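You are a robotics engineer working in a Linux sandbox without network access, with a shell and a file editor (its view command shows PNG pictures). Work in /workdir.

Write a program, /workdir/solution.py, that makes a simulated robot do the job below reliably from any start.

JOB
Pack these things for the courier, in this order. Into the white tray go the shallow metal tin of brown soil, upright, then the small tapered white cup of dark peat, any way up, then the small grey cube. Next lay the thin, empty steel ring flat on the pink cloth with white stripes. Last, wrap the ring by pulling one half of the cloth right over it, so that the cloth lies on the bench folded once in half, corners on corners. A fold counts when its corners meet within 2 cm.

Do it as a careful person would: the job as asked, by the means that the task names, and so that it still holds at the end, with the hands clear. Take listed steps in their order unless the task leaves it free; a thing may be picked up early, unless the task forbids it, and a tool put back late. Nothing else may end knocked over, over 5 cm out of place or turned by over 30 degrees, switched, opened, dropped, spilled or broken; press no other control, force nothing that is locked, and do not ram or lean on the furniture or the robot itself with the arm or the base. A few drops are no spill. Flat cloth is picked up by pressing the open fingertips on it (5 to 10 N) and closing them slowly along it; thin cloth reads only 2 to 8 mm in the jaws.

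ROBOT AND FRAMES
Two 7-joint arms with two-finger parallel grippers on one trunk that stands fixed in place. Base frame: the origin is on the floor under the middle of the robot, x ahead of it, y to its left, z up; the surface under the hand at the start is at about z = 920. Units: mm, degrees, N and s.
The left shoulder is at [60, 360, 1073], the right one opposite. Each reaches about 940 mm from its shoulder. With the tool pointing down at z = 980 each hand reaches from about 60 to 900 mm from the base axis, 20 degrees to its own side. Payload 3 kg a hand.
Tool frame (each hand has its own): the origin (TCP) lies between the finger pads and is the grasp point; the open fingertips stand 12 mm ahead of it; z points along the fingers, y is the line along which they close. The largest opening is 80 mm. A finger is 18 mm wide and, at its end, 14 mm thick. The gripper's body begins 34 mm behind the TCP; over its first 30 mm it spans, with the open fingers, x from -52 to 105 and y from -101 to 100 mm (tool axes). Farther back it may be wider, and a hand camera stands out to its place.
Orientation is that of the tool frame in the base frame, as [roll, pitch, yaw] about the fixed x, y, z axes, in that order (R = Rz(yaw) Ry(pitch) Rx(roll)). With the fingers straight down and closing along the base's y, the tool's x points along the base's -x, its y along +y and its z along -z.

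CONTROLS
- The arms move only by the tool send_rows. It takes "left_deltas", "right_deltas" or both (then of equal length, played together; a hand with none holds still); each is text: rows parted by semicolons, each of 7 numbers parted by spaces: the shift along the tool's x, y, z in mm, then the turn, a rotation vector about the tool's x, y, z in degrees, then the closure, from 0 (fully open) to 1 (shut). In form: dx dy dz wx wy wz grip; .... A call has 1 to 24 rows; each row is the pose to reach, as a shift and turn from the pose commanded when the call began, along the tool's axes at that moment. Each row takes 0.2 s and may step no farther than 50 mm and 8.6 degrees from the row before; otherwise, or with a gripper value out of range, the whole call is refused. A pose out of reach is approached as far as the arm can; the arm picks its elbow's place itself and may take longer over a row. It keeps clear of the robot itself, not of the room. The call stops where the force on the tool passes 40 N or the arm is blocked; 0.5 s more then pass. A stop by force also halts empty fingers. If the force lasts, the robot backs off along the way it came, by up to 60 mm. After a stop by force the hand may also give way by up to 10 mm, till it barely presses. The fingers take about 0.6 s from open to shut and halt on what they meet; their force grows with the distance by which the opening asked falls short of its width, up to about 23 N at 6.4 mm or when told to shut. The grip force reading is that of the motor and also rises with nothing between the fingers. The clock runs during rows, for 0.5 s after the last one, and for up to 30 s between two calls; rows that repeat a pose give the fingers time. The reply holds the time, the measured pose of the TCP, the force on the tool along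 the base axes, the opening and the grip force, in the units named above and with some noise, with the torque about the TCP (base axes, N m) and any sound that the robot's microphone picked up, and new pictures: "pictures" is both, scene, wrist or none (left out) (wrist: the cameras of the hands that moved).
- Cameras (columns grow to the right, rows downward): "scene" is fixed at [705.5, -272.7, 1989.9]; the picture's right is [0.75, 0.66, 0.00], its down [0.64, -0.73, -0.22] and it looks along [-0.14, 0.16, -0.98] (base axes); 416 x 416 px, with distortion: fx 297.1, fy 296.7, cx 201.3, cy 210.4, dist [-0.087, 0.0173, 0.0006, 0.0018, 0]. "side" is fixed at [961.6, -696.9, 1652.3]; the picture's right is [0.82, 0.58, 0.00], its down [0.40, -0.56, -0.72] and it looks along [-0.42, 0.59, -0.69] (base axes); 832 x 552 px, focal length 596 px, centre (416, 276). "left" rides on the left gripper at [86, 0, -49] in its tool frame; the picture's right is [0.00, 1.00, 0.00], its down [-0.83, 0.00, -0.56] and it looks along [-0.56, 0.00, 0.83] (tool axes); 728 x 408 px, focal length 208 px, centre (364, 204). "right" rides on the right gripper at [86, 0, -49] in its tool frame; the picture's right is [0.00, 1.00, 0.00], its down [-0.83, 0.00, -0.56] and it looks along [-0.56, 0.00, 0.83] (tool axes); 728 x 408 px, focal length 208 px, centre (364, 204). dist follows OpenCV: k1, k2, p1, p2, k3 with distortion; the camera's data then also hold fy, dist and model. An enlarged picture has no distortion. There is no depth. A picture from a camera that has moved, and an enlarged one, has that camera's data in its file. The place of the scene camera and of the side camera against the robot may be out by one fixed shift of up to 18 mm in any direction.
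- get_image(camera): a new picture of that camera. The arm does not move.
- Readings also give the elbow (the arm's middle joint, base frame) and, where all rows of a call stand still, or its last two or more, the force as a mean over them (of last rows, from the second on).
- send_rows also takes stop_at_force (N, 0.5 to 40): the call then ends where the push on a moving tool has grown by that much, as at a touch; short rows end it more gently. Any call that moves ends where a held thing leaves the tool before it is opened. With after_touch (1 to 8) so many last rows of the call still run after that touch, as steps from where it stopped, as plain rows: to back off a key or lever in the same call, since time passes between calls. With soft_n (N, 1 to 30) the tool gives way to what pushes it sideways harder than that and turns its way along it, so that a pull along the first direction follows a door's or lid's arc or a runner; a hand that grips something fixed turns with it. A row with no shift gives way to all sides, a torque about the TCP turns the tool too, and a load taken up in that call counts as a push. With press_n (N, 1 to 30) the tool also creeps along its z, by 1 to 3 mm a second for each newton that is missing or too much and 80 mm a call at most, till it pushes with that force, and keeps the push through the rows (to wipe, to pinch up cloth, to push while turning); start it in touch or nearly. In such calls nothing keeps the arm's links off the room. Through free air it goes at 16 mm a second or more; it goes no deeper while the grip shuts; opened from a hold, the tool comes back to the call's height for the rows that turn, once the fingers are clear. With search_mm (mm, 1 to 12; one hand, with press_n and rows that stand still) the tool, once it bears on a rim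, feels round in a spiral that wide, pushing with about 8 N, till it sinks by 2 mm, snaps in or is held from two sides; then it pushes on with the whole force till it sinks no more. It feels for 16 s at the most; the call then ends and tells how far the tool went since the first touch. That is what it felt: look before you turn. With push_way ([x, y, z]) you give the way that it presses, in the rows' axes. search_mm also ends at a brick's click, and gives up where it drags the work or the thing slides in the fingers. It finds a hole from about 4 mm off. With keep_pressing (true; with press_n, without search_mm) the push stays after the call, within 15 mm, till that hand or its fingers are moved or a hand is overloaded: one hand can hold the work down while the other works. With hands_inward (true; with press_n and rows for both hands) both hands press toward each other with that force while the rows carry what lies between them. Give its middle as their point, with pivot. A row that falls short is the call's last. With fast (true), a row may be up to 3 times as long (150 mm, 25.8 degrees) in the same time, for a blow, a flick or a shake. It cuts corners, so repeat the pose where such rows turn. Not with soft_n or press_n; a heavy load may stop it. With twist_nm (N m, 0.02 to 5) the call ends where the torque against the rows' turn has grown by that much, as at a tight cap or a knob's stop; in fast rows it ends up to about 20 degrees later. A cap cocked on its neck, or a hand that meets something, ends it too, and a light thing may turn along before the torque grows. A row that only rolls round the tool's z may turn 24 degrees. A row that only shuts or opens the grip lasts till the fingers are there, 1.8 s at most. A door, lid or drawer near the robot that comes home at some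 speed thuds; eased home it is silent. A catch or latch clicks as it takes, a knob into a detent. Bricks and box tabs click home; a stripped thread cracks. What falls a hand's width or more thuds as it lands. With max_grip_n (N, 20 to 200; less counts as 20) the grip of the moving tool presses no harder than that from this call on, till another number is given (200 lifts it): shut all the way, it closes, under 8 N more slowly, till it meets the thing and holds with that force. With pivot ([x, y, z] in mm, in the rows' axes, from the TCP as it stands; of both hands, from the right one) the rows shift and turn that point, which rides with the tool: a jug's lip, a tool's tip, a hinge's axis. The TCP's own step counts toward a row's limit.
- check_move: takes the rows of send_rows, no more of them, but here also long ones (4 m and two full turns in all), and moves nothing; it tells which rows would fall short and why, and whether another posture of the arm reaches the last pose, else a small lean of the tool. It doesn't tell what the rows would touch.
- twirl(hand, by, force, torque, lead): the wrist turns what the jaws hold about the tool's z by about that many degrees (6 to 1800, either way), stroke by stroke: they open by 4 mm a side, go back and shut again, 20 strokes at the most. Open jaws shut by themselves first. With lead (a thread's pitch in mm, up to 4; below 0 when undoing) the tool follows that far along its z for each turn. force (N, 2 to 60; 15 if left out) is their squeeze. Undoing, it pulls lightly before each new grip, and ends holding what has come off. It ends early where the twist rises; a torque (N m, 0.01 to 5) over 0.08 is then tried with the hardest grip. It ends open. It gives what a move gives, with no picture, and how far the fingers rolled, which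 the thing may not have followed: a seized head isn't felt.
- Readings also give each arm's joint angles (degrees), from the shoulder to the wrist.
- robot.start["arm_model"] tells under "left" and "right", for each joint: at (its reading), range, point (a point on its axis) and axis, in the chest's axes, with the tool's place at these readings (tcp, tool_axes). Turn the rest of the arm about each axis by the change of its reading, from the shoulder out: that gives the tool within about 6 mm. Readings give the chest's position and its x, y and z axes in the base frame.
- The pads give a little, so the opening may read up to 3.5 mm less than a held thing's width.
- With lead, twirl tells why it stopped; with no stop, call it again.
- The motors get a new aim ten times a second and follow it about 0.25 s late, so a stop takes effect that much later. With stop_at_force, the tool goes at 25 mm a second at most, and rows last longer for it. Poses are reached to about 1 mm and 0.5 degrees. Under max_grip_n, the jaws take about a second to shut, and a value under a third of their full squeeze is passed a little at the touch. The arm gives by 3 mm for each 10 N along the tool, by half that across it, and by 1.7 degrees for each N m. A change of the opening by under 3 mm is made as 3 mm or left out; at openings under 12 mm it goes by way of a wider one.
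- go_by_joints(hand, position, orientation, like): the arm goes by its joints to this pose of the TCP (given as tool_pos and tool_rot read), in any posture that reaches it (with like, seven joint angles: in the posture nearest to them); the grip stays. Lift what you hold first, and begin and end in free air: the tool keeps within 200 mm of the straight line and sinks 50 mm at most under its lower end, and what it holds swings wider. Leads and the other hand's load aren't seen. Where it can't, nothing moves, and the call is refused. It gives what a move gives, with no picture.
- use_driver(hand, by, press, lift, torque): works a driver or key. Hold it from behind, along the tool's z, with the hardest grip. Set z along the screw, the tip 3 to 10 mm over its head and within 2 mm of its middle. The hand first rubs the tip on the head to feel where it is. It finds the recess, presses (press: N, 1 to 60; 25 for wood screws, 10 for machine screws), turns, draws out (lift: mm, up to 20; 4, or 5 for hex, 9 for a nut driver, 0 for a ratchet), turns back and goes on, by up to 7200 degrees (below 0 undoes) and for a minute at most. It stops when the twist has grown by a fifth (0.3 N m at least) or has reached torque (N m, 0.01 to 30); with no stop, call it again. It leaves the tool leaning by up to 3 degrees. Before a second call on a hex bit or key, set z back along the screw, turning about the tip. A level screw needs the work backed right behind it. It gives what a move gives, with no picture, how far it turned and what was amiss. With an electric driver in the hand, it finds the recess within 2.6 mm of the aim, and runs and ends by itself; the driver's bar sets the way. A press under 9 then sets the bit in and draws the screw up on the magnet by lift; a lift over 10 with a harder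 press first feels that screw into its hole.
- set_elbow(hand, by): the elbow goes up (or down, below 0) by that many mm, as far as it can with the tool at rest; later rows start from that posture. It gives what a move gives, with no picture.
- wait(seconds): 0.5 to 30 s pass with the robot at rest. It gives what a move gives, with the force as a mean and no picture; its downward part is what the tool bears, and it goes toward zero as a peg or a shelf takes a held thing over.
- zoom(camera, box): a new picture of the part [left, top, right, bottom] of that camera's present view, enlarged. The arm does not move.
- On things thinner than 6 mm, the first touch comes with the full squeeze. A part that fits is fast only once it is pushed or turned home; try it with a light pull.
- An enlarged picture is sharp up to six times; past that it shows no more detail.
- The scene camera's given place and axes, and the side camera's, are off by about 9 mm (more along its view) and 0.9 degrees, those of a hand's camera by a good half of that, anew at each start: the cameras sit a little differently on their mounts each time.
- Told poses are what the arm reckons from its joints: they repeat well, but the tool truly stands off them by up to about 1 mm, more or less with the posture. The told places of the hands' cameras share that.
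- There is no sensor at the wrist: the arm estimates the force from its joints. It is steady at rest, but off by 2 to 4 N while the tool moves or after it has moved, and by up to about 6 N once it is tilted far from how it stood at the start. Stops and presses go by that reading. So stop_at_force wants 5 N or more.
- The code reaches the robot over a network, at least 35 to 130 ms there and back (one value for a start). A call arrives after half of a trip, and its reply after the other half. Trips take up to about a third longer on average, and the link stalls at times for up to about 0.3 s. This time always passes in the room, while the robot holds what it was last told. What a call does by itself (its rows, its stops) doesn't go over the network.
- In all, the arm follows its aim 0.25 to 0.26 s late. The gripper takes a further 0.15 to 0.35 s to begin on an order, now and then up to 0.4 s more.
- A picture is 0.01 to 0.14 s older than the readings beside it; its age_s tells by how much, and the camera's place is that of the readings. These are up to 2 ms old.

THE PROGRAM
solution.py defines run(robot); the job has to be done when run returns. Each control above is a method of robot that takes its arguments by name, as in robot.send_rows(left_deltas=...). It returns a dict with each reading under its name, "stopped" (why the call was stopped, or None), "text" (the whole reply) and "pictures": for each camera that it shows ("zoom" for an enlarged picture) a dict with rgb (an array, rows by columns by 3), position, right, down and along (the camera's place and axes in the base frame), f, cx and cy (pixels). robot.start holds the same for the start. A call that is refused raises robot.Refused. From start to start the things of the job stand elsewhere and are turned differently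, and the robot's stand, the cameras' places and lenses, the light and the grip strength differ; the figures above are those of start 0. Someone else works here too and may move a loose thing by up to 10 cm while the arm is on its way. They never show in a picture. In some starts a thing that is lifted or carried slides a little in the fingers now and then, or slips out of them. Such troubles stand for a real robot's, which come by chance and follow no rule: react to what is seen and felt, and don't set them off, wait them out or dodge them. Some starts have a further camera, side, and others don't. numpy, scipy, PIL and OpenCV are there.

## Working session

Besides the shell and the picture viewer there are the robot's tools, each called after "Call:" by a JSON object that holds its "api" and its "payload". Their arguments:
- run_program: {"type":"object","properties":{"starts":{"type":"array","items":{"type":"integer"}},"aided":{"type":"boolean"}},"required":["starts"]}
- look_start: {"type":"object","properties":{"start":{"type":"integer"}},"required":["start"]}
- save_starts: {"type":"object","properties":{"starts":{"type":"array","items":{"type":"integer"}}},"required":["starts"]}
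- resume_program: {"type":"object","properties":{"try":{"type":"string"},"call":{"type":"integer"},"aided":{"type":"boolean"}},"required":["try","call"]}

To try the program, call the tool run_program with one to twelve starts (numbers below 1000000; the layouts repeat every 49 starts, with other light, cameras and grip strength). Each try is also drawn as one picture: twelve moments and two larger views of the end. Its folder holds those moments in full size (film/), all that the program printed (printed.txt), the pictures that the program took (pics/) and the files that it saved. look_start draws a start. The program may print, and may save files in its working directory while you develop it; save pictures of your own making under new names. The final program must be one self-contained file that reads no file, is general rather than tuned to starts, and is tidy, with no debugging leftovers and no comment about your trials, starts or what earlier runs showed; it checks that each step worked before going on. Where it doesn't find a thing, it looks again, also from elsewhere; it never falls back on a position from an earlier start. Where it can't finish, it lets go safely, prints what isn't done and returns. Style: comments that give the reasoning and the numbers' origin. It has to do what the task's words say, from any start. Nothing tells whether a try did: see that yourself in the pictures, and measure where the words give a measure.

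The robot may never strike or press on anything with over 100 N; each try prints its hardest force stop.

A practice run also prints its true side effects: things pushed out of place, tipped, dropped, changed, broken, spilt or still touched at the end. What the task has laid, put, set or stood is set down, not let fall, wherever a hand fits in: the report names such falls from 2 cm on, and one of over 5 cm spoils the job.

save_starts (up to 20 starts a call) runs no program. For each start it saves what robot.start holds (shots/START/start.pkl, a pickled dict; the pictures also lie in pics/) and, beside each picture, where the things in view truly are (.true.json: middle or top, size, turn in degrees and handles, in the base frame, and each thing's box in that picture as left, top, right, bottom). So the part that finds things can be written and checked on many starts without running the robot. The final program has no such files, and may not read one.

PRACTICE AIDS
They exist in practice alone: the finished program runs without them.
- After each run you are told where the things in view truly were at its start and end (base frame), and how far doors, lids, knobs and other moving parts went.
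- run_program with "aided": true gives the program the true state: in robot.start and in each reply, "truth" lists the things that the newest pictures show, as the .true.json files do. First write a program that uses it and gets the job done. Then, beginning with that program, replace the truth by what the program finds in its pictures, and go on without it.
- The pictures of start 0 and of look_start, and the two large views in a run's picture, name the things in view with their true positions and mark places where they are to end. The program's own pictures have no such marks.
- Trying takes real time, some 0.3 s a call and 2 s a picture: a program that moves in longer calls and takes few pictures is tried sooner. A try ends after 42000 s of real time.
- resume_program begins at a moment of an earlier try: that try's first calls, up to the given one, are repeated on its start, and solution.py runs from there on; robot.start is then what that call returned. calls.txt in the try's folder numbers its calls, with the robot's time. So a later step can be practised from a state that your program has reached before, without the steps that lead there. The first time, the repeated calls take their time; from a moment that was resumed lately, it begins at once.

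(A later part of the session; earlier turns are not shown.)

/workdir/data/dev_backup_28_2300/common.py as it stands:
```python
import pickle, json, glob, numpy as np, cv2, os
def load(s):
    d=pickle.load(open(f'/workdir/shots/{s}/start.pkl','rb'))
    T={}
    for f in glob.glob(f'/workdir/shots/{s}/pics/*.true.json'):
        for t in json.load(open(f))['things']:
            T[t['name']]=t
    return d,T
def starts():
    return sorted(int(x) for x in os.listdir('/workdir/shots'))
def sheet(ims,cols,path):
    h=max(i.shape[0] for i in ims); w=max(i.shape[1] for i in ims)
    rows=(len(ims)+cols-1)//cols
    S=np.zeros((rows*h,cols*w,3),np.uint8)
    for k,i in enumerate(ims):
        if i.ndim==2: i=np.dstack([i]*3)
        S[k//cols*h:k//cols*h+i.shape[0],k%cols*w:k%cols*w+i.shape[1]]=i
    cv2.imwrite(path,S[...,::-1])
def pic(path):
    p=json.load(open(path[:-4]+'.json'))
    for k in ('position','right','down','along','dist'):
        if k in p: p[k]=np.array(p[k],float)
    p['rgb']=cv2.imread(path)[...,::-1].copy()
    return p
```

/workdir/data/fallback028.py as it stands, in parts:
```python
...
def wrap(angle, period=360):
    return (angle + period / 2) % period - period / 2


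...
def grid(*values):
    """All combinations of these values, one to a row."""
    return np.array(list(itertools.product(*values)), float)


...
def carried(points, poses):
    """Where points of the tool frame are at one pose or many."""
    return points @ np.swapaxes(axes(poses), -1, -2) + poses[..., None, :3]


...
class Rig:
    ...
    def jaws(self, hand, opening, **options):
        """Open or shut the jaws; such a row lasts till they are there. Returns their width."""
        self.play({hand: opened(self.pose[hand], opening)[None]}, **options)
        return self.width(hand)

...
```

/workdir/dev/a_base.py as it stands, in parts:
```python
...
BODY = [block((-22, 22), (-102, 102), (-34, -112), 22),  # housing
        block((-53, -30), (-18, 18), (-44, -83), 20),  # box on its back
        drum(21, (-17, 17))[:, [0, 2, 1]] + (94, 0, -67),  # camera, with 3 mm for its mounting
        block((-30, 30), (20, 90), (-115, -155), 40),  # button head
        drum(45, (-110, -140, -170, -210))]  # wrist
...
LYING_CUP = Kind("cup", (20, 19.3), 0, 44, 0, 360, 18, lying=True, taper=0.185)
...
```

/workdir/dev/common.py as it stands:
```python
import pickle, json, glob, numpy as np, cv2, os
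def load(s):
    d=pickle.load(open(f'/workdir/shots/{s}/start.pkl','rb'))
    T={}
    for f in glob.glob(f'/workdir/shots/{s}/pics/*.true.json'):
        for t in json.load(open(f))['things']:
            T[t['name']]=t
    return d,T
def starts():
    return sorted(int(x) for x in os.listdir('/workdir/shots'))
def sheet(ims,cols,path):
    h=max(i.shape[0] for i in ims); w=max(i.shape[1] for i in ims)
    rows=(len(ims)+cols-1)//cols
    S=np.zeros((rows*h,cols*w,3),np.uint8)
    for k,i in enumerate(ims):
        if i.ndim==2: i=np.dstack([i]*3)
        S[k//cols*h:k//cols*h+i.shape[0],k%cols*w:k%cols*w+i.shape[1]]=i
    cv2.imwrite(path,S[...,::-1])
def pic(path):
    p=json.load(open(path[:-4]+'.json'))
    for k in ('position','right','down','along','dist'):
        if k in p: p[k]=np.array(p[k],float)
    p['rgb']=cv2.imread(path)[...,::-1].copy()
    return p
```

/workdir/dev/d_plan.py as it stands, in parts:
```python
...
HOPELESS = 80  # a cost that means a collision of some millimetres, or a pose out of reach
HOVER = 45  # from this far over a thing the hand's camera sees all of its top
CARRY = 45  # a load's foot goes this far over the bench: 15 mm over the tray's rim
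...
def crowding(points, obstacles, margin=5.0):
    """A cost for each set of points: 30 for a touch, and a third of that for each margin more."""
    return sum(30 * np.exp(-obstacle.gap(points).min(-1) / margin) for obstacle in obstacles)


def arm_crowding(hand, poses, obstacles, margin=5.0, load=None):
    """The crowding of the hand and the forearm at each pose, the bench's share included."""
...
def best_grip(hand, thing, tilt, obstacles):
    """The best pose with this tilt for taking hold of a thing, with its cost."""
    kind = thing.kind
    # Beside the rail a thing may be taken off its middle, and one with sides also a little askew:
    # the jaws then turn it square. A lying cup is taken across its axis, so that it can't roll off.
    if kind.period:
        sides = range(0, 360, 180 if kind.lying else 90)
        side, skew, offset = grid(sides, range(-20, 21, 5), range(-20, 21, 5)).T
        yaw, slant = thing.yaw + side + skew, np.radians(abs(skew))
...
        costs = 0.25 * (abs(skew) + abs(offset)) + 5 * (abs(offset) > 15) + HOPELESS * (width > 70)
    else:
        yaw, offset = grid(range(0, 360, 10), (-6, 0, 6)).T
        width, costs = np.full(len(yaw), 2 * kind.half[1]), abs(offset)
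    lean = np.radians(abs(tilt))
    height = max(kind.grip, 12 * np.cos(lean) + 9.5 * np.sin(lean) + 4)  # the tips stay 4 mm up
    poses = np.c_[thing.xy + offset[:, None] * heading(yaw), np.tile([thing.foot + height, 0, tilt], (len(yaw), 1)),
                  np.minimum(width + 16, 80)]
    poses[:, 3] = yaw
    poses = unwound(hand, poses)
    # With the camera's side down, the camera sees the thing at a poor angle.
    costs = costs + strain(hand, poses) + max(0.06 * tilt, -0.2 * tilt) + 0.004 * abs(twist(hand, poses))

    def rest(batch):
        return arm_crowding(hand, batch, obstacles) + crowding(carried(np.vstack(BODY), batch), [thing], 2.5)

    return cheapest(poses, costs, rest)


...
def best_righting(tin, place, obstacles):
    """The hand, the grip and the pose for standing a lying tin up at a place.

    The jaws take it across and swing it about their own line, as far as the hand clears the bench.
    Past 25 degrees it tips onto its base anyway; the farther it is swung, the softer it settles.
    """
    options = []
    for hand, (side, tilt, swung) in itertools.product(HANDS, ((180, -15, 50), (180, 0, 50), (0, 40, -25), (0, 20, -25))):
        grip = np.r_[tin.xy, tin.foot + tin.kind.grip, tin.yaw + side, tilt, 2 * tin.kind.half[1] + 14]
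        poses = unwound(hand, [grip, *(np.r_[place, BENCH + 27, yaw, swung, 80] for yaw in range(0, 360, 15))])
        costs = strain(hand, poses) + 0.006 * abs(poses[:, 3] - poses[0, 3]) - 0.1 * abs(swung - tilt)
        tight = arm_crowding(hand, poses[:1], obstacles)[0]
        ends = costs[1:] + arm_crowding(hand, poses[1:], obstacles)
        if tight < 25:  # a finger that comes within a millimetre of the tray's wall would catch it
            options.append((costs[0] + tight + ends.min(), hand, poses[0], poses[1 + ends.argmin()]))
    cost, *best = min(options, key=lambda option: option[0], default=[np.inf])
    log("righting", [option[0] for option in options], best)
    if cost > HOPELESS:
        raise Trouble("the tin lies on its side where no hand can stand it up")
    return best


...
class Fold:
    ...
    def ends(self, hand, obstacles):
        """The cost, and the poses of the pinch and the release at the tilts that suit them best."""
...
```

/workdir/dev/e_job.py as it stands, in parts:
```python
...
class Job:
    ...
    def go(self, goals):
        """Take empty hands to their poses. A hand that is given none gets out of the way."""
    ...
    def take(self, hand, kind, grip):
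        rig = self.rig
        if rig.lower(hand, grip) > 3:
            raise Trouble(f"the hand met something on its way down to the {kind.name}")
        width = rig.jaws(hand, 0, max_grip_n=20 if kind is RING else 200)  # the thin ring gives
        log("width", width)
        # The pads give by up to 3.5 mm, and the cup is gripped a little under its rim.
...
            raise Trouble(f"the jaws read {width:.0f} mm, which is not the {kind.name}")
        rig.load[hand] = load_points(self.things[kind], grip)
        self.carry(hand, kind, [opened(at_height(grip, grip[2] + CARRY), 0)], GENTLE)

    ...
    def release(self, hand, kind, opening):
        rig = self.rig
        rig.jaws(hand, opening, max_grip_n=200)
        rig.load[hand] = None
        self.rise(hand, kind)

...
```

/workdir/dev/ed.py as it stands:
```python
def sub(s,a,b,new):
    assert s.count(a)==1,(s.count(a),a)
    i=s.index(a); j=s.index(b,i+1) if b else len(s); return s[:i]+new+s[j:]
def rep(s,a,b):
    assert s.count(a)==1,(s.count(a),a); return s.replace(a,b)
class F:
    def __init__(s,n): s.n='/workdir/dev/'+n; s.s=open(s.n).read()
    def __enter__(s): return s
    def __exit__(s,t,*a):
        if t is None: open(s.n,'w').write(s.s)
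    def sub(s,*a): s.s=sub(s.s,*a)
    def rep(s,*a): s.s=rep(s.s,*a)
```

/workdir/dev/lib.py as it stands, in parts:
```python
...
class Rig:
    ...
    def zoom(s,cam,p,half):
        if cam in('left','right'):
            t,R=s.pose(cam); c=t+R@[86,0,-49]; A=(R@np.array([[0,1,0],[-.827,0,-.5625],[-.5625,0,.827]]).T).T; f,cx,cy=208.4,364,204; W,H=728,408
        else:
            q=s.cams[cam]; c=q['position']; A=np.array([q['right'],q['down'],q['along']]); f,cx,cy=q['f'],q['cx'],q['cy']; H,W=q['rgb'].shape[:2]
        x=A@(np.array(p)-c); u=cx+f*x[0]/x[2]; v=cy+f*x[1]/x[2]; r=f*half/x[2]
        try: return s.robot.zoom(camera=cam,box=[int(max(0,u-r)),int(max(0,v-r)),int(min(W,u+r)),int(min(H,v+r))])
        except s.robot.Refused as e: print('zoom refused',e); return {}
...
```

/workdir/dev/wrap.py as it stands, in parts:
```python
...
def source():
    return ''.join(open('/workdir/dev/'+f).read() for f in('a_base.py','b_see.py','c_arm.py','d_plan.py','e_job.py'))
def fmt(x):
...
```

Call:
{"api": "run_program", "payload": {"starts": [26,59,63,66,67,69,2,80], "aided": true}}

```text
start 26: the program ran to its end; ended at 249 s after 156 calls; force stops 0; side effects: none; picture: runs/029_start26/film.png
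truly, at the start (base frame, mm): wet soil tin middle [488.0, 199.0, 934.0], turned -39.0 degrees; sample tray middle [687.0, 208.0, 935.0], turned 110.0 degrees; peat crucible middle [480.0, 108.0, 940.0], turned -120.0 degrees; test mortar cube middle [536.0, 290.0, 945.0], turned -90.0 degrees; specimen ring middle [838.0, -244.0, 930.0], turned -107.0 degrees; dish cloth middle [611.0, -121.0, 921.0], its own corners [[455.0, 37.0, 921.0], [453.0, -265.0, 921.0], [757.0, -274.0, 921.0], [759.0, 29.0, 921.0]], 100% lying open; island right side top [700.0, -50.0, 920.0], turned -90.0 degrees; rubber bung middle [838.0, 240.0, 934.0], turned -90.0 degrees
truly, at the end (base frame, mm): wet soil tin middle [661.0, 185.0, 938.0], turned -176.0 degrees; sample tray middle [687.0, 208.0, 935.0], turned 110.0 degrees; peat crucible middle [734.0, 198.0, 944.0], turned -75.0 degrees; test mortar cube middle [684.0, 258.0, 949.0], turned -68.0 degrees; specimen ring middle [576.0, -116.0, 931.0], turned -108.0 degrees; dish cloth middle [543.0, -119.0, 925.0], its own corners [[470.0, 39.0, 921.0], [463.0, -263.0, 921.0], [467.0, -261.0, 930.0], [477.0, 31.0, 924.0]], 51% lying open; island right side top [700.0, -50.0, 920.0], turned -90.0 degrees; rubber bung middle [838.0, 240.0, 934.0], turned -90.0 degrees; red clay sample bag middle [970.0, 180.0, 929.0]
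truly, parts that move: core cabinet right drawer slides from 0 (shut) to 360 (open) mm: 0 at the start, 0 to 0 on the way, 0 at the end; core cabinet left drawer slides from 0 (shut) to 360 (open) mm: 0 at the start, 0 to 0 on the way, 0 at the end
ok Done: finding the things.
 Trying again: a move was cut short (stopped in row 5 (left hand): the held thing left the tool; the commanded pose is now the measured one).
 Done: the tin into the tray.
 Done: the cup into the tray.
 Done: the cube into the tray.
 Done: the ring onto the cloth.
 Done: the fold over the ring.
 Done: the last look at the tray.

start 59: the program ran to its end; ended at 86 s after 56 calls; force stops 0; side effects: none; picture: runs/029_start59/film.png
truly, at the start (base frame, mm): wet soil tin middle [507.0, 245.0, 934.0], turned 175.0 degrees; sample tray middle [666.0, 157.0, 935.0], turned 108.0 degrees; peat crucible middle [431.0, 244.0, 940.0], turned -74.0 degrees; test mortar cube middle [434.0, 129.0, 945.0], turned -14.0 degrees; specimen ring middle [849.0, -229.0, 930.0], turned 162.0 degrees; dish cloth middle [611.0, -121.0, 921.0], its own corners [[455.0, 37.0, 921.0], [453.0, -265.0, 921.0], [757.0, -274.0, 921.0], [759.0, 29.0, 921.0]], 100% lying open; island right side top [700.0, -50.0, 920.0], turned -90.0 degrees; rubber bung middle [841.0, 240.0, 934.0], turned -90.0 degrees
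truly, at the end (base frame, mm): wet soil tin middle [639.0, 137.0, 938.0], turned -175.0 degrees; sample tray middle [668.0, 157.0, 935.0], turned 109.0 degrees; peat crucible middle [431.0, 244.0, 940.0], turned -74.0 degrees; test mortar cube middle [434.0, 129.0, 945.0], turned -14.0 degrees; specimen ring middle [849.0, -229.0, 930.0], turned 162.0 degrees; dish cloth middle [611.0, -121.0, 921.0], its own corners [[455.0, 37.0, 921.0], [453.0, -265.0, 921.0], [757.0, -274.0, 921.0], [759.0, 29.0, 921.0]], 100% lying open; island right side top [700.0, -50.0, 920.0], turned -90.0 degrees; rubber bung middle [841.0, 240.0, 934.0], turned -90.0 degrees; red clay sample bag middle [970.0, 180.0, 929.0]
truly, parts that move: core cabinet left drawer slides from 0 (shut) to 360 (open) mm: 0 at the start, 0 to 0 on the way, 0 at the end
ok Done: finding the things.
 Trying again: injected drop.
 Done: the tin into the tray.
 Done: the cup into the tray.
 Done: the cube into the tray.
 Done: the ring onto the cloth.
 Done: the fold over the ring.
 Done: the last look at the tray.

start 63: the program ran to its end; ended at 224 s after 134 calls; force stops 0; side effects: oven tin tipped; picture: runs/029_start63/film.png
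truly, at the start (base frame, mm): wet soil tin middle [454.0, 220.0, 934.0], turned -78.0 degrees; sample tray middle [615.0, 222.0, 935.0], turned 85.0 degrees; peat crucible middle [379.0, 135.0, 940.0], turned -58.0 degrees; test mortar cube middle [472.0, 340.0, 945.0], turned -90.0 degrees; specimen ring middle [820.0, -98.0, 930.0], turned 96.0 degrees; dish cloth middle [561.0, -71.0, 921.0], its own corners [[405.0, 88.0, 921.0], [403.0, -215.0, 921.0], [707.0, -223.0, 921.0], [709.0, 79.0, 921.0]], 100% lying open; island right side top [650.0, 0.0, 920.0], turned -90.0 degrees; rubber bung middle [775.0, 290.0, 934.0], turned -90.0 degrees
truly, at the end (base frame, mm): wet soil tin middle [517.0, 271.0, 952.0], turned -79.0 degrees; sample tray middle [616.0, 222.0, 935.0], turned 85.0 degrees; peat crucible middle [379.0, 135.0, 940.0], turned -58.0 degrees; test mortar cube middle [472.0, 340.0, 945.0], turned -90.0 degrees; specimen ring middle [820.0, -98.0, 930.0], turned 96.0 degrees; dish cloth middle [561.0, -71.0, 921.0], its own corners [[405.0, 88.0, 921.0], [403.0, -215.0, 921.0], [707.0, -223.0, 921.0], [709.0, 79.0, 921.0]], 100% lying open; island right side top [650.0, 0.0, 920.0], turned -90.0 degrees; rubber stamp middle [980.0, -70.0, 959.0], turned 0.0 degrees
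truly, parts that move: core cabinet left drawer slides from 0 (shut) to 360 (open) mm: 0 at the start, 0 to 0 on the way, 0 at the end
ok Done: finding the things.
 Trying again: injected drop.
 Not done: the tin into the tray; the cup into the tray; the cube into the tray; the ring onto the cloth; the fold over the ring; the last look at the tray. Reason: the tin is not to be seen.

start 66: the program ran to its end; ended at 105 s after 67 calls; force stops 0; side effects: none; picture: runs/029_start66/film.png
truly, at the start (base frame, mm): wet soil tin middle [333.0, 207.0, 934.0], turned 46.0 degrees; sample tray middle [570.0, 180.0, 935.0], turned -90.0 degrees; peat crucible middle [420.0, 98.0, 940.0], turned -136.0 degrees; test mortar cube middle [320.0, 101.0, 945.0], turned -54.0 degrees; specimen ring middle [816.0, -229.0, 930.0], turned 143.0 degrees; dish cloth middle [511.0, -121.0, 921.0], its own corners [[355.0, 37.0, 921.0], [353.0, -265.0, 921.0], [657.0, -274.0, 921.0], [659.0, 29.0, 921.0]], 100% lying open; island right side top [600.0, -50.0, 920.0], turned -90.0 degrees; rubber bung middle [730.0, 240.0, 934.0], turned -90.0 degrees; rubber stamp middle [930.0, -120.0, 959.0], turned 0.0 degrees; red clay sample bag middle [870.0, 180.0, 929.0]
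truly, at the end (base frame, mm): wet soil tin middle [536.0, 167.0, 938.0], turned -122.0 degrees; sample tray middle [570.0, 180.0, 935.0], turned -90.0 degrees; peat crucible middle [420.0, 98.0, 940.0], turned -136.0 degrees; test mortar cube middle [320.0, 101.0, 945.0], turned -54.0 degrees; specimen ring middle [816.0, -229.0, 930.0], turned 143.0 degrees; dish cloth middle [511.0, -121.0, 921.0], its own corners [[355.0, 37.0, 921.0], [353.0, -265.0, 921.0], [657.0, -274.0, 921.0], [659.0, 29.0, 921.0]], 100% lying open; island right side top [600.0, -50.0, 920.0], turned -90.0 degrees; rubber bung middle [730.0, 240.0, 934.0], turned -90.0 degrees; red clay sample bag middle [870.0, 180.0, 929.0]
ok Done: finding the things.
 Trying again: injected drop.
 Done: the tin into the tray.
 Done: the cup into the tray.
 Done: the cube into the tray.
 Done: the ring onto the cloth.
 Done: the fold over the ring.
 Done: the last look at the tray.

start 67: the program ran to its end; ended at 97 s after 63 calls; force stops 0; side effects: oven tin tipped; picture: runs/029_start67/film.png
truly, at the start (base frame, mm): wet soil tin middle [388.0, 261.0, 934.0], turned -53.0 degrees; sample tray middle [622.0, 230.0, 935.0], turned -90.0 degrees; peat crucible middle [468.0, 139.0, 940.0], turned -48.0 degrees; test mortar cube middle [373.0, 395.0, 945.0], turned -107.0 degrees; specimen ring middle [810.0, -176.0, 930.0], turned -23.0 degrees; dish cloth middle [561.0, -71.0, 921.0], its own corners [[405.0, 87.0, 921.0], [403.0, -215.0, 921.0], [707.0, -224.0, 921.0], [709.0, 79.0, 921.0]], 100% lying open; island right side top [650.0, 0.0, 920.0], turned -90.0 degrees; rubber bung middle [782.0, 290.0, 934.0], turned -90.0 degrees; rubber stamp middle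 [980.0, -70.0, 959.0], turned 0.0 degrees
truly, at the end (base frame, mm): 
ok Done: finding the things.
 Trying again: injected drop.
 Not done: the tin into the tray; the cup into the tray; the cube into the tray; the ring onto the cloth; the fold over the ring; the last look at the tray. Reason: the arms find no way there.

start 69: the program ran to its end; ended at 119 s after 71 calls; force stops 0; side effects: none; picture: runs/029_start69/film.png
truly, at the start (base frame, mm): wet soil tin middle [488.0, 199.0, 934.0], turned -92.0 degrees; sample tray middle [631.0, 180.0, 935.0], turned -90.0 degrees; peat crucible middle [399.0, 93.0, 940.0], turned 32.0 degrees; test mortar cube middle [390.0, 209.0, 945.0], turned -73.0 degrees; specimen ring middle [872.0, -90.0, 930.0], turned -153.0 degrees; dish cloth middle [561.0, -121.0, 921.0], its own corners [[405.0, 37.0, 921.0], [403.0, -265.0, 921.0], [707.0, -274.0, 921.0], [709.0, 29.0, 921.0]], 100% lying open; island right side top [650.0, -50.0, 920.0], turned -90.0 degrees
truly, at the end (base frame, mm): wet soil tin middle [594.0, 168.0, 938.0], turned -95.0 degrees; sample tray middle [631.0, 180.0, 935.0], turned -90.0 degrees; peat crucible middle [399.0, 93.0, 940.0], turned 32.0 degrees; test mortar cube middle [390.0, 209.0, 945.0], turned -73.0 degrees; specimen ring middle [872.0, -90.0, 930.0], turned -153.0 degrees; dish cloth middle [561.0, -121.0, 921.0], its own corners [[405.0, 37.0, 921.0], [403.0, -265.0, 921.0], [707.0, -274.0, 921.0], [709.0, 29.0, 921.0]], 100% lying open; island right side top [650.0, -50.0, 920.0], turned -90.0 degrees; rubber bung middle [791.0, 240.0, 934.0], turned -90.0 degrees; red clay sample bag middle [920.0, 180.0, 929.0]
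ok Done: finding the things.
 Trying again: injected drop.
 Done: the tin into the tray.
 Done: the cup into the tray.
 Done: the cube into the tray.
 Done: the ring onto the cloth.
 Done: the fold over the ring.
 Done: the last look at the tray.

start 2: the program ran to its end; ended at 228 s after 137 calls; force stops 1, the hardest at 47 N; side effects: booking tray was pushed out of place; picture: runs/029_start2/film.png
truly, at the start (base frame, mm): wet soil tin middle [383.0, 345.0, 934.0], turned -64.0 degrees; sample tray middle [600.0, 225.0, 935.0], turned 91.0 degrees; peat crucible middle [445.0, 141.0, 940.0], turned -140.0 degrees; test mortar cube middle [394.0, 232.0, 945.0], turned 12.0 degrees; specimen ring middle [849.0, -76.0, 930.0], turned -35.0 degrees; dish cloth middle [561.0, -71.0, 921.0], its own corners [[405.0, 87.0, 921.0], [403.0, -215.0, 921.0], [707.0, -224.0, 921.0], [709.0, 79.0, 921.0]], 100% lying open; island right side top [650.0, 0.0, 920.0], turned -90.0 degrees; rubber bung middle [777.0, 290.0, 934.0], turned -90.0 degrees; rubber stamp middle [980.0, -70.0, 959.0], turned 0.0 degrees
truly, at the end (base frame, mm): wet soil tin middle [615.0, 337.0, 938.0], turned -106.0 degrees; sample tray middle [648.0, 281.0, 935.0], turned 90.0 degrees; peat crucible middle [623.0, 143.0, 938.0], turned 125.0 degrees; test mortar cube middle [394.0, 232.0, 945.0], turned 12.0 degrees; specimen ring middle [849.0, -76.0, 930.0], turned -35.0 degrees; dish cloth middle [561.0, -71.0, 921.0], its own corners [[405.0, 87.0, 921.0], [403.0, -215.0, 921.0], [707.0, -224.0, 921.0], [709.0, 79.0, 921.0]], 100% lying open; island right side top [650.0, 0.0, 920.0], turned -90.0 degrees; rubber bung middle [777.0, 290.0, 934.0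], turned -90.0 degrees; red clay sample bag middle [920.0, 230.0, 929.0]
ok Done: finding the things.
 Done: the tin into the tray.
 Trying again: injected drop.
 Trying again: a move was cut short (stopped in row 6 (left hand): the force on the tool passed its limit at 47 N (the readings are from after the stop); the commanded pose is now the measured one).
 Trying again: the jaws read 30 mm, which is not the cup.
 Trying again: the hand met something on its way down to the cup.
 Trying again: the hand met something on its way down to the cup.
 Trying again: the hand met something on its way down to the cup.
 Trying again: the hand met something on its way down to the cup.
 Trying again: the hand met something on its way down to the cup.
 Not done: the cup into the tray; the cube into the tray; the ring onto the cloth; the fold over the ring; the last look at the tray. Reason: the cup would not stay where it was put.

start 80: the program ran to its end; ended at 100 s after 61 calls; force stops 0; side effects: none; picture: runs/029_start80/film.png
truly, at the start (base frame, mm): wet soil tin middle [432.0, 143.0, 934.0], turned -68.0 degrees; sample tray middle [621.0, 208.0, 935.0], turned -86.0 degrees; peat crucible middle [362.0, -44.0, 940.0], turned -59.0 degrees; test mortar cube middle [391.0, 298.0, 945.0], turned -97.0 degrees; specimen ring middle [826.0, -204.0, 930.0], turned -135.0 degrees; dish cloth middle [561.0, -121.0, 921.0], its own corners [[405.0, 37.0, 921.0], [403.0, -265.0, 921.0], [707.0, -274.0, 921.0], [709.0, 29.0, 921.0]], 100% lying open; island right side top [650.0, -50.0, 920.0], turned -90.0 degrees; rubber bung middle [753.0, 240.0, 934.0], turned -90.0 degrees
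truly, at the end (base frame, mm): wet soil tin middle [585.0, 195.0, 938.0], turned -37.0 degrees; sample tray middle [621.0, 208.0, 935.0], turned -86.0 degrees; peat crucible middle [638.0, 157.0, 942.0], turned 9.0 degrees; test mortar cube middle [391.0, 298.0, 945.0], turned -97.0 degrees; specimen ring middle [826.0, -204.0, 930.0], turned -135.0 degrees; dish cloth middle [561.0, -121.0, 921.0], its own corners [[405.0, 37.0, 921.0], [403.0, -265.0, 921.0], [707.0, -274.0, 921.0], [709.0, 29.0, 921.0]], 100% lying open; island right side top [650.0, -50.0, 920.0], turned -90.0 degrees; rubber bung middle [753.0, 240.0, 934.0], turned -90.0 degrees; red clay sample bag middle [920.0, 180.0, 929.0]
truly, parts that move: core cabinet left drawer slides from 0 (shut) to 360 (open) mm: 0 at the start, 0 to 0 on the way, 0 at the end
ok Done: finding the things.
 Done: the tin into the tray.
 Trying again: injected drop.
 Done: the cup into the tray.
 Done: the cube into the tray.
 Done: the ring onto the cloth.
 Done: the fold over the ring.
 Done: the last look at the tray.
```

```bash
cd /workdir/dev; python rep.py 029 >/dev/null; grep -n "approach cube" -A22 ../runs/029_start26/log.txt | cut -c1-210 | head -60; grep -n "Rail" ../runs/029_start26/log.txt
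```

```text
161:approach cube left [537.9 291.5 955.  -80.   10.   69.9] [682.4 259.1 959.  -65.   10.   60. ]
162-    #97 check every row is in reach
163-    #98 t177.8 rows 14 l [ 538.4  291.  1014.7] F[ 0.  1. -0.] w70.7 g0 
164-    #99 check every row is in reach
165-  update tray [688.3 208.2] 110.03 0.49 [ 0.7 -0.7]
166-  update tin [663.1 185.1] 0.00 0.64 [2.8 0.1]
167-  update cube [536.2 290.6] 90.75 0.77 [-1.6 -0.9]
168-  update cup [737.2 199. ] 0.00 0.65 [2.3 0.6]
169-    #102 t182.5 rows 13 l [535.9 290.3 954.7] F[-0.  1. -0.] w70.7 g0 
170-    #103 t184.2 rows 1 l [536.2 291.2 955.2] F[-1.  1. -0.] w51.0 g43 
171-width 51.00
172-    #104 t185.9 rows 6 l [ 535.5  290.5 1000. ] F[ 1.  0. -4.] w51.0 g43 
173-      TRUTH test mortar cube [536. 289. 990.] yaw -83.0 tilt 1
174-put [683.6 258.5 959.  -64.2  10.   60. ]
175-    #105 check every row is in reach
176-    #106 t189.7 rows 13 l [684.1 258.2 999.6] F[-1.  0. -4.] w51.0 g43 
177-      TRUTH test mortar cube [685. 257. 990.] yaw -68.0 tilt 1
178-  update tray [687.3 208.9] 110.57 0.51 [-0.9  0.7]
179-  update tin [663.4 185.6] 0.00 0.40 [1. 0.]
180-    still there
181-  update cup [737. 200.] 0.00 0.50 [ 0.6 -0.2]
182-    #109 t193.7 rows 10 l [683.6 258.7 959.1] F[ 0.  0. -2.] w51.0 g43 
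183-      TRUTH test mortar cube [684. 258. 949.] yaw -68.0 tilt 1
13:Rail(xy=array([470.2, 454.4]), yaw=np.float64(0.2483404342921282))
```

```bash
cd /workdir/dev; grep -n "injected" -A75 ../runs/029_start2/log.txt | grep -v "check every\|update\|still there" | cut -c1-200 | head -70
```

```text
71:Trying again: injected drop.
72-    #40 t60.0 rows 1 l [ 555.5  117.5 1015.2] F[2. 1. 3.] w0.0 g34 
73-    #41 t61.3 rows 1 l [ 555.5  117.5 1015.1] F[2. 1. 3.] w62.5 g0 
74-    #42 t62.1 rows 1 l [ 555.5  117.5 1015.1] F[2. 1. 3.] w62.5 g0 
76-    #44 t64.0 rows 6 l [ 555.9  117.8 1149.9] F[1. 1. 1.] w80.1 g0 
81-  search cup True 0 [584.5 104.7] 342.00 0.64
82-approach cup left [ 569.5  105.5  938.  -183.     0.    68.8] [ 625.6  204.9  942.  -168.     0.    48.6]
84-    #48 t75.7 rows 22 l [ 569.2  105.6 1005.7] F[3. 1. 2.] w68.6 g0 
90-    #52 t83.2 rows 15 l [570.6 104.2 937.9] F[1. 2. 2.] w68.6 g0 
91-    #53 t84.5 rows 1 l [571.  104.7 938.2] F[0. 3. 2.] w38.9 g43 
92-      TRUTH wet soil tin [564. 209. 938.] yaw -109.0 tilt 0
93-      TRUTH sample tray [599. 214. 935.] yaw 91.0 tilt 0
94-width 38.90
95-    #54 t86.2 rows 6 l [571.3 105.2 981. ] F[ 2.  2. -7.] w38.5 g43 
96-      TRUTH wet soil tin [567. 208. 960.] yaw -111.0 tilt 14
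97-      TRUTH sample tray [602. 211. 956.] yaw 90.0 tilt 14
98-      TRUTH peat crucible [586. 102. 981.] yaw -110.0 tilt 79
99-put [ 620.   204.8  942.  -183.     0.    48.6]
101-    #56 t88.8 rows 6 l [617.4 182.7 994.8] F[ 1. -1.  1.] w47.7 g0 stopped in row 6 (left hand): the force on the tool passed its limit a stops so far: 1, the hardest at 47 N
102-      TRUTH wet soil tin [614. 340. 939.] yaw -105.0 tilt 1
103-      TRUTH sample tray [647. 281. 937.] yaw 90.0 tilt 1
104-      TRUTH peat crucible [635. 174. 970.] yaw 126.0 tilt 88
105-Trying again: a move was cut short (stopped in row 6 (left hand): the force on the tool passed its limit at 47 N (the readings are from after the stop); the commanded pose is now the measured one)
106-    #57 t89.5 rows 1 l [617.2 185.1 993.2] F[2. 3. 2.] w0.0 g32  stops so far: 1, the hardest at 47 N
107-      TRUTH wet soil tin [614. 336. 938.] yaw -106.0 tilt 0
108-      TRUTH peat crucible [622. 143. 938.] yaw 127.0 tilt 79
109-    #58 t90.7 rows 3 l [ 617.   184.4 1019.3] F[ 4.  2. -2.] w0.0 g33  stops so far: 1, the hardest at 47 N
110-    #59 t92.0 rows 1 l [ 616.8  184.5 1019.4] F[ 1.  3. -1.] w69.3 g0  stops so far: 1, the hardest at 47 N
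111-    #60 t92.8 rows 1 l [ 616.8  184.6 1019.4] F[ 1.  3. -0.] w69.3 g0  stops so far: 1, the hardest at 47 N
113-    #62 t98.2 rows 24 l [ 616.8  185.2 1149.5] F[1. 0. 1.] w79.2 g0  stops so far: 1, the hardest at 47 N
118-  search cup True 0 [623.2 144.1] 3.00 0.73
119-approach cup left [603.2 143.1 938.    3.    0.   54.6] [654.6 265.1 942.  -42.    0.   48.6]
121-    #66 t107.2 rows 8 l [ 603.7  142.9 1009.3] F[1. 1. 3.] w54.6 g0  stops so far: 1, the hardest at 47 N
126-    #70 t113.6 rows 16 l [600.2 140.5 940.3] F[0. 2. 6.] w54.3 g0  stops so far: 1, the hardest at 47 N
127-    #71 t115.1 rows 1 l [600.5 141.5 938.6] F[0. 2. 4.] w30.4 g42  stops so far: 1, the hardest at 47 N
128-width 30.40
129-Trying again: the jaws read 30 mm, which is not the cup.
130-    #72 t116.4 rows 1 l [600.2 140.4 938.6] F[-0.  0.  2.] w54.1 g0  stops so far: 1, the hardest at 47 N
131-    #73 t118.4 rows 7 l [ 600.   141.9 1018.5] F[-0.  0. -0.] w54.3 g0  stops so far: 1, the hardest at 47 N
133-    #75 t120.7 rows 8 l [ 619.7  142.6 1150.4] F[0. 3. 1.] w80.1 g0  stops so far: 1, the hardest at 47 N
136-  search cup True 0 [623.2 144.1] 3.00 0.73
137-approach cup right [623.2 144.1 938.5 183.   20.   54.6] [637.4 252.6 942.5 228.   20.   48.6]
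139-    #79 t130.5 rows 20 l [ 329.9  479.7 1221. ] F[ 2.  1. -0.] w80.1 g0 r [ 622.7  144.1 1008.5] F[-0. -1. -1.] w55.0 g0  stops so far: 1, the hardest at 47 N
144-    #83 t137.1 rows 15 r [625.2 142.9 942.5] F[ 0. -2. -0.] w54.8 g0 stopped in row 15 (right hand): the force on the tool changed by as mu stops so far: 1, the hardest at 47 N
145-Trying again: the hand met something on its way down to the cup.
146-    #84 t137.9 rows 1 r [624.9 143.  943.3] F[ 0. -1.  1.] w54.8 g0  stops so far: 1, the hardest at 47 N
```

```bash
cd /workdir/dev; for s in 63 67; do grep -n "injected" -B6 -A95 ../runs/029_start$s/log.txt | grep -v "check every\|update\|still there\| rows 1 " | cut -c1-250 | head -32; echo; done; ls ../runs/028_start26/pics | head -80 | tr '\n' ' '
```

```text
43-    #23 t39.5 rows 10 l [530.  264.4 984. ] F[-0.  2. -2.] w58.8 g34 
44-      TRUTH wet soil tin [530. 265. 980.] yaw -80.0 tilt 1
46-      TRUTH wet soil tin [518. 271. 952.] yaw -79.0 tilt 50
47-    #26 t43.0 rows 3 l [ 529.8  264.3 1003.4] F[ 1.  1. -1.] w79.9 g0 
49:Trying again: injected drop.
54-    #32 t50.6 rows 14 l [ 529.2  263.8 1150.1] F[ 0. -1. -0.] w80.1 g0 
58-  search tin True 0 [635.7  88.3] 78.00 0.38
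60-    #36 t56.1 rows 8 l [ 529.   264.9 1149.8] F[0. 0. 1.] w80.1 g0 
64-  search tin True 0 [512.7 332.3] 0.00 0.30
66-    #40 t62.0 rows 8 l [ 450.6  299.8 1149.8] F[0. 1. 1.] w80.1 g0 
70-  search tin False 0.50 [518.1 271.2] 0.00 0.30
72-    #44 t68.6 rows 10 l [ 451.    -0.1 1150.2] F[-0. -0.  1.] w80.1 g0 
75-  search tin True 0 [316.  -8.] 48.00 0.36
77-    #48 t76.7 rows 14 l [ 328.1  480.1 1219.9] F[-0.  0. -1.] w80.1 g0 r [ 450.  -299.7 1149.3] F[-2.  0.  1.] w80.1 g0 
78-  search tin True 0 [ 269. -184.] 90.00 0.41
80-    #52 t83.0 rows 11 l [ 658.4  307.8 1150.7] F[-1.  1.  1.] w80.1 g0 r [ 330.8 -480.5 1220.8] F[-2.  1. -0.] w80.1 g0 
82-  search tin True 0 [877. 473.] 81.00 0.36
84-    #56 t90.7 rows 12 l [ 591.6   82.1 1149.6] F[ 0. -0.  0.] w80.1 g0 
87-  search tin True 0 [565.   4.] 84.00 0.43
89-    #60 t99.1 rows 14 l [ 330.9  480.5 1220.7] F[-0.  1.  0.] w80.1 g0 r [ 657.8 -308.  1149.8] F[-1.  1.  0.] w80.1 g0 
91-  search tin True 0 [ 677. -138.] 93.00 0.17
92-The tin shows only faintly.
94-    #64 t105.5 rows 11 r [ 564.7    4.7 1026.5] F[-2. -0.  1.] w80.1 g0 
98-    #68 t111.2 rows 16 l [ 548.4   12.6 1150.7] F[ 0.  0. -0.] w80.1 g0 r [ 331.2 -481.7 1219.2] F[-1. -0.  1.] w80.1 g0 
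100-  search tin True 0 [517. 170.] 0.00 0.42
102-    #72 t116.6 rows 8 l [ 551.2   14.6 1150.6] F[0. 1. 0.] w80.1 g0 
105-  search tin True 0 [542. 161.] -3.00 0.25
107-    #76 t124.7 rows 10 l [ 448.4  300.  1149.7] F[-1.  1.  0.] w80.1 g0 
111-  search tin True 0 [259. 141.] -3.00 0.28
113-    #80 t131.8 rows 10 l [ 450.9   -0.4 1150.6] F[-1. -1. -1.] w80.1 g0 
116-  search tin True 0 [ 269. -184.] 90.00 0.30
118-    #84 t139.8 rows 14 l [ 331.2  480.2 1220. ] F[ 0.  0. -0.] w80.1 g0 r [ 450.4 -300.7 1149.7] F[-3.  2.  1.] w80.1 g0 

34-    #18 t29.4 rows 7 l [521.4 261.3 983.6] F[0. 2. 0.] w58.5 g20 
35-      TRUTH wet soil tin [521. 261. 979.] yaw -52.0 tilt 0
37-      TRUTH wet soil tin [466. 217. 935.] yaw 78.0 tilt 177
38-    #21 t32.9 rows 3 l [ 520.9  261.3 1003. ] F[-0.  0.  0.] w79.9 g0 
40:Trying again: injected drop.
45-    #27 t39.4 rows 8 l [ 520.8  261.2 1150.1] F[1. 2. 0.] w79.6 g0 
49-  search tin True 0 [667.  295.3] 84.00 0.28
51-    #31 t44.9 rows 8 l [ 521.2  261.  1149.3] F[-1. -1.  1.] w79.6 g0 
55-  search tin True 0 [462.  218.3] 87.00 0.27
57-    #35 t51.2 rows 8 l [ 449.5  299.6 1149.8] F[0. 0. 1.] w79.6 g0 
61-  search tin True 0 [461. 217.] 81.00 0.28
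63-    #39 t57.8 rows 10 l [ 451.3    0.5 1149.6] F[ 0.  1. -0.] w79.6 g0 
66-  search tin True 0 [329.  63.] 0.00 0.25
68-    #43 t66.3 rows 14 l [ 329.   479.5 1219.9] F[ 0. -1. -0.] w79.6 g0 r [ 450.9 -299.4 1150.2] F[ 0. -1. -0.] w79.9 g0 
69-  search tin True 0 [ 257. -186.] 135.00 0.29
71-    #47 t72.6 rows 11 l [ 657.8  307.5 1148.5] F[-0.  0.  1.] w79.6 g0 r [ 330.1 -479.7 1220.4] F[1. 0. 2.] w79.9 g0 
73-  search tin True 0 [865. 437.] 6.00 0.45
75-    #51 t80.2 rows 12 l [ 592.1   82.8 1149.8] F[1. 0. 1.] w79.6 g0 
78-  search tin True 0 [868. 132.] 90.00 0.32
80-    #55 t88.3 rows 14 l [ 331.8  481.1 1220.7] F[1. 2. 0.] w79.6 g0 r [ 659.1 -309.5 1149.7] F[ 0. -1.  2.] w79.9 g0 
82-  search tin True 0 [ 665. -141.] 90.00 0.18
83-The tin shows only faintly.
84-    #58 check left hand would fall short: row 16, 17, 18, 19, 20 (row 16: the arm is stretched; short by 10.0 mm and 1.0 degrees; no clear posture reaches the last pose from here; it does with the tool turned by [23.0, -19.0, 0.0] degrees about th
85-    #59 check left hand would fall short: row 18, 19, 20, 21 (row 18: the arm is stretched; short by 48.0 mm and 7.0 degrees; no clear posture reaches the last pose from here; it does with the tool turned by [23.0, -19.0, 0.0] degrees about the ba
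86-    #60 check left hand would fall short: row 10, 11, 12, 13, 14, 15, 16, 17, 18, 19, 20, 21, 22 (row 10: the arm is stretched; short by 10.0 mm and 1.0 degrees; no clear posture reaches the last pose from here; it does with the tool turned by [23
87-    #61 check left hand would fall short: row 12, 13, 14, 15, 16, 17, 18 (row 12: the arm is stretched; short by 37.0 mm and 0.0 degrees; no clear posture reaches the last pose from here; it does with the tool turned by [23.0, -19.0, 0.0] degrees 
88-right hand would fall short: row 4, 5 (row 4: the arm is stretched; short by 17.0 mm and 0.0 degrees; another posture of the arm reaches the last pose)
89-    #62 check left hand would fall short: row 17, 18, 19, 20, 21, 22 (row 17: the arm is stretched; short by 37.0 mm and 0.0 degrees; no clear posture reaches the last pose from here; it does with the tool turned by [23.0, -19.0, 0.0] degrees abou
90-right hand would fall short: row 3 (row 3: the arm is stretched; short by 17.0 mm and 0.0 degrees; another posture of the arm reaches the last pose)
91-    #63 check left hand would fall short: row 6, 7, 8, 9, 10, 11, 12, 13, 14, 15, 16, 17, 18, 19, 20, 21, 22 (row 6: the arm is stretched; short by 37.0 mm and 0.0 degrees; no clear posture reaches the last pose from here; it does with the tool tu
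92-right hand would fall short: row 13, 14 (row 13: the arm is stretched; short by 17.0 mm and 0.0 degrees; another posture of the arm reaches the last pose)
93-Not done: the tin into the tray; the cup into the tray; the cube into the tray; the ring onto the cloth; the fold over the ring; the last look at the tray. Reason: the arms find no way there.

000_left.json 000_left.png 000_right.json 000_right.png 000_scene.json 000_scene.png 000_side.json 000_side.png 001_zoom.json 001_zoom.png 003_left.json 003_left.png 004_right.json 004_right.png 005_zoom.json 005_zoom.png 008_left.json 008_left.png 009_right.json 009_right.png 010_zoom.json 010_zoom.png 014_left.json 014_left.png 015_zoom.json 015_zoom.png 019_left.json 019_left.png 020_zoom.json 020_zoom.png 024_right.json 024_right.png 025_zoom.json 025_zoom.png 028_left.json 028_left.png 029_zoom.json 029_zoom.png 035_left.json 035_left.png 036_zoom.json 036_zoom.png 044_left.json 044_left.png 045_zoom.json 045_zoom.png 050_left.json 050_left.png 051_zoom.json 051_zoom.png 056_left.json 056_left.png 057_zoom.json 057_zoom.png 065_left.json 065_left.png 066_zoom.json 066_zoom.png 071_left.json 071_left.png 072_zoom.json 072_zoom.png 077_left.json 077_left.png 078_zoom.json 078_zoom.png 095_left.json 095_left.png 096_zoom.json 096_zoom.png 101_left.json 101_left.png 102_zoom.json 102_zoom.png 110_left.json 110_left.png 111_zoom.json 111_zoom.png 115_left.json 115_left.png 
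```

```bash
cd /workdir; cat > solution.py <<'E'
def run(robot):
    s=robot.start
    print({k:v for k,v in s.items() if k.startswith('left') or k=='stopped'})
    robot.get_image(camera='left')
    robot.zoom(camera='scene',box=[230,110,400,280])
    try: robot.zoom(camera='side',box=[300,200,700,500])
    except Exception as e: print(e)
E
```

```text
(no output)
```

Call:
{"api": "resume_program", "payload": {"try": "028_start26", "call": 69}}

```text
start 26: the program ran to its end; ended at 114 s after 3 calls; force stops 1, the hardest at 40 N; side effects: test mortar is still touched; picture: runs/030_start26/film.png
truly, at the start (base frame, mm): wet soil tin middle [488.0, 199.0, 934.0], turned -39.0 degrees; sample tray middle [687.0, 208.0, 935.0], turned 110.0 degrees; peat crucible middle [480.0, 108.0, 940.0], turned -120.0 degrees; test mortar cube middle [536.0, 290.0, 945.0], turned -90.0 degrees; specimen ring middle [838.0, -244.0, 930.0], turned -107.0 degrees; dish cloth middle [611.0, -121.0, 921.0], its own corners [[455.0, 37.0, 921.0], [453.0, -265.0, 921.0], [757.0, -274.0, 921.0], [759.0, 29.0, 921.0]], 100% lying open; island right side top [700.0, -50.0, 920.0], turned -90.0 degrees; rubber bung middle [838.0, 240.0, 934.0], turned -90.0 degrees
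truly, at the end (base frame, mm): wet soil tin middle [661.0, 185.0, 938.0], turned -54.0 degrees; sample tray middle [688.0, 208.0, 935.0], turned 110.0 degrees; peat crucible middle [735.0, 200.0, 944.0], turned -75.0 degrees; test mortar cube middle [587.0, 269.0, 975.0], turned -86.0 degrees; specimen ring middle [838.0, -244.0, 930.0], turned -107.0 degrees; dish cloth middle [611.0, -121.0, 921.0], its own corners [[455.0, 37.0, 921.0], [453.0, -265.0, 921.0], [757.0, -274.0, 921.0], [759.0, 29.0, 921.0]], 100% lying open; island right side top [700.0, -50.0, 920.0], turned -90.0 degrees; rubber bung middle [838.0, 240.0, 934.0], turned -90.0 degrees; red clay sample bag middle [970.0, 180.0, 929.0]
{'stopped': 'stopped in row 6 (left hand): the force on the tool passed its limit at 40 N (the readings are from after the stop); the commanded pose is now the measured one', 'left_tool_pos': [587.0, 268.0, 1002.4], 'left_tool_rot': [-179.8, -9.9, 94.7], 'left_force': [-0.7, 0.8, -0.4], 'left_torque': [-0.21, -0.02, -0.2], 'left_grip_width': 51.3, 'left_grasp_force': 0.0, 'left_joint angles': [1.0, 4.1, 11.6, 123.7, -12.4, 56.1, -65.4], 'left_elbow': [162.9, 342.1, 1381.9], "left joints allow a turn about the tool's z of": [140.0, -180.0]}
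```

```bash
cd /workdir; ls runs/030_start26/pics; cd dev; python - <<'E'
import glob,cv2,numpy as np
from common import sheet
fs=sorted(glob.glob('/workdir/runs/030_start26/pics/*.png'))[-3:]
ims=[cv2.imread(f)[...,::-1] for f in fs]; ims=[cv2.resize(i,(int(i.shape[1]*400/i.shape[0]),400)) for i in ims]
cv2.imwrite('/workdir/view/a.png',np.hstack(ims)[...,::-1])
E
```

```text
086_left.json
086_left.png
087_zoom.json
087_zoom.png
089_zoom.json
089_zoom.png
```

View /workdir/view/a.png

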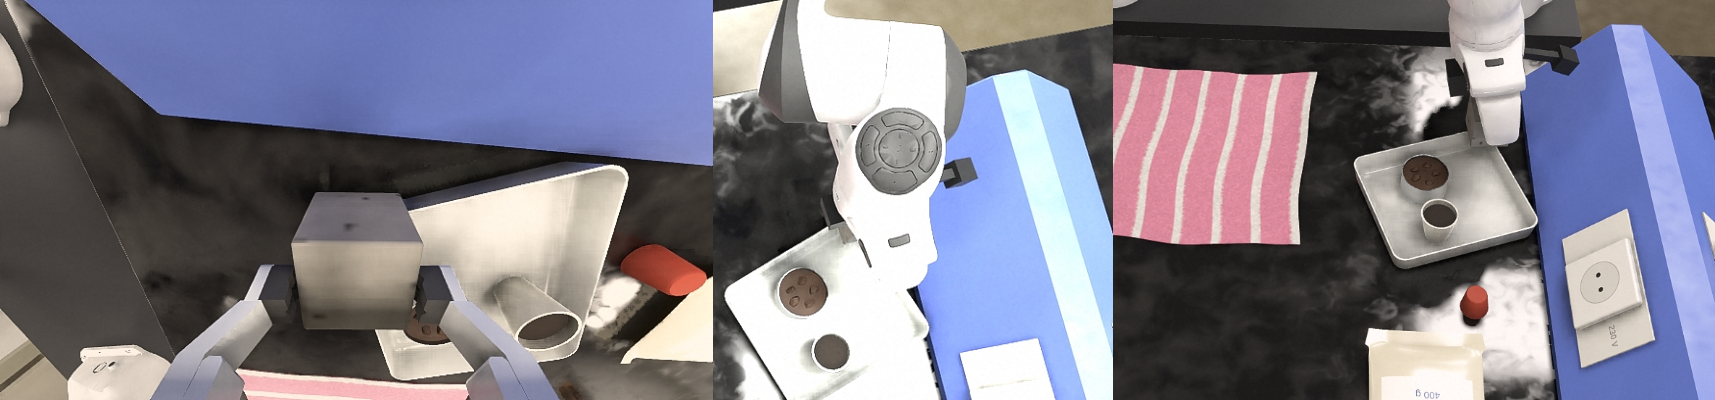

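```bash
cd /workdir/dev; cat > /tmp/p.py <<'E'
from ed import *
with F('d_plan.py') as f:
    f.sub("    # Beside the rail a thing may be taken off its middle","    else:\n        yaw, offset = grid(range(0, 360, 10)",'''    # Beside the rail a thing may be taken off its middle, and one with sides also a little askew:
    # the jaws then turn it square.
    if kind.period:
        side, skew, offset = grid(range(0, 360, 90), range(-20, 21, 5), range(-20, 21, 5)).T
        yaw, slant = thing.yaw + side + skew, np.radians(abs(skew))
        # A lying cup is rather taken across its axis. Its ends slant, so it is 10 mm longer in the jaws.
        endwise = kind.lying * (side % 180 > 0)
        width = 2 * (kind.half[1] / np.cos(slant) + (abs(offset) + 9) * np.tan(slant)) + 12 * endwise
        costs = 0.25 * (abs(skew) + abs(offset)) + 5 * (abs(offset) > 15) + 12 * endwise
        costs += HOPELESS * ((width > 70) | kind.lying & (abs(offset) > 5))
''')
    f.rep('''        return arm_crowding(hand, batch, obstacles) + crowding(carried(np.vstack(BODY), batch), [thing], 2.5)
''','''        tight = arm_crowding(hand, batch, obstacles)
        tight += HOPELESS * kind.lying * (tight > GRAZE)
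        return tight + crowding(carried(np.vstack(BODY), batch), [thing], 2.5)
''')
    f.rep("        if tight < 25:  # a finger that comes within a millimetre of the tray's wall would catch it\n","        if tight < GRAZE:\n")
    f.rep("HOVER = 45 ","GRAZE = 25  # the cost of a gap of 1 mm; any nearer, a finger may catch the wall that a fallen thing lies at\nHOVER = 45 ")
with F('e_job.py') as f:
    f.rep('''        # The pads give by up to 3.5 mm, and the cup is gripped a little under its rim.
        if not -8 < width - 2 * kind.half[1] < 4:''','''        # The pads give by up to 3.5 mm, and the cup is gripped under its rim or, lying, by its ends.
        if not -8 < width - 2 * kind.half[1] < (14 if kind is LYING_CUP else 4):''')
    f.rep("        rig.jaws(hand, opening, max_grip_n=200)\n","        rig.jaws(hand, max(opening, rig.width(hand) + 8), max_grip_n=200)\n")
E
PYTHONPATH=. python /tmp/p.py; sed -i 's/so it is 10 mm longer/so it is 12 mm longer/' d_plan.py; python wrap.py; cd ..; cat > solution.py <<'E'
import sys; sys.path.insert(0,'/workdir/dev'); import wrap, x_fault
def run(robot): wrap.go(robot, x_fault.entry, replay=('/workdir/data/runs/029_2.pkl', 46))
E
grep -n "#4[3-8]" runs/029_start2/log.txt | cut -c1-120; sed -n 43,48p runs/029_start2/calls.txt
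```

```text
frozen
75:    #43 check every row is in reach
76:    #44 t64.0 rows 6 l [ 555.9  117.8 1149.9] F[1. 1. 1.] w80.1 g0 
83:    #47 check every row is in reach
84:    #48 t75.7 rows 22 l [ 569.2  105.6 1005.7] F[3. 1. 2.] w68.6 g0 
43 62.2 s check_move
44 64.0 s send_rows
45 64.0 s get_image
46 64.1 s zoom
47 70.7 s check_move
48 75.7 s send_rows
```

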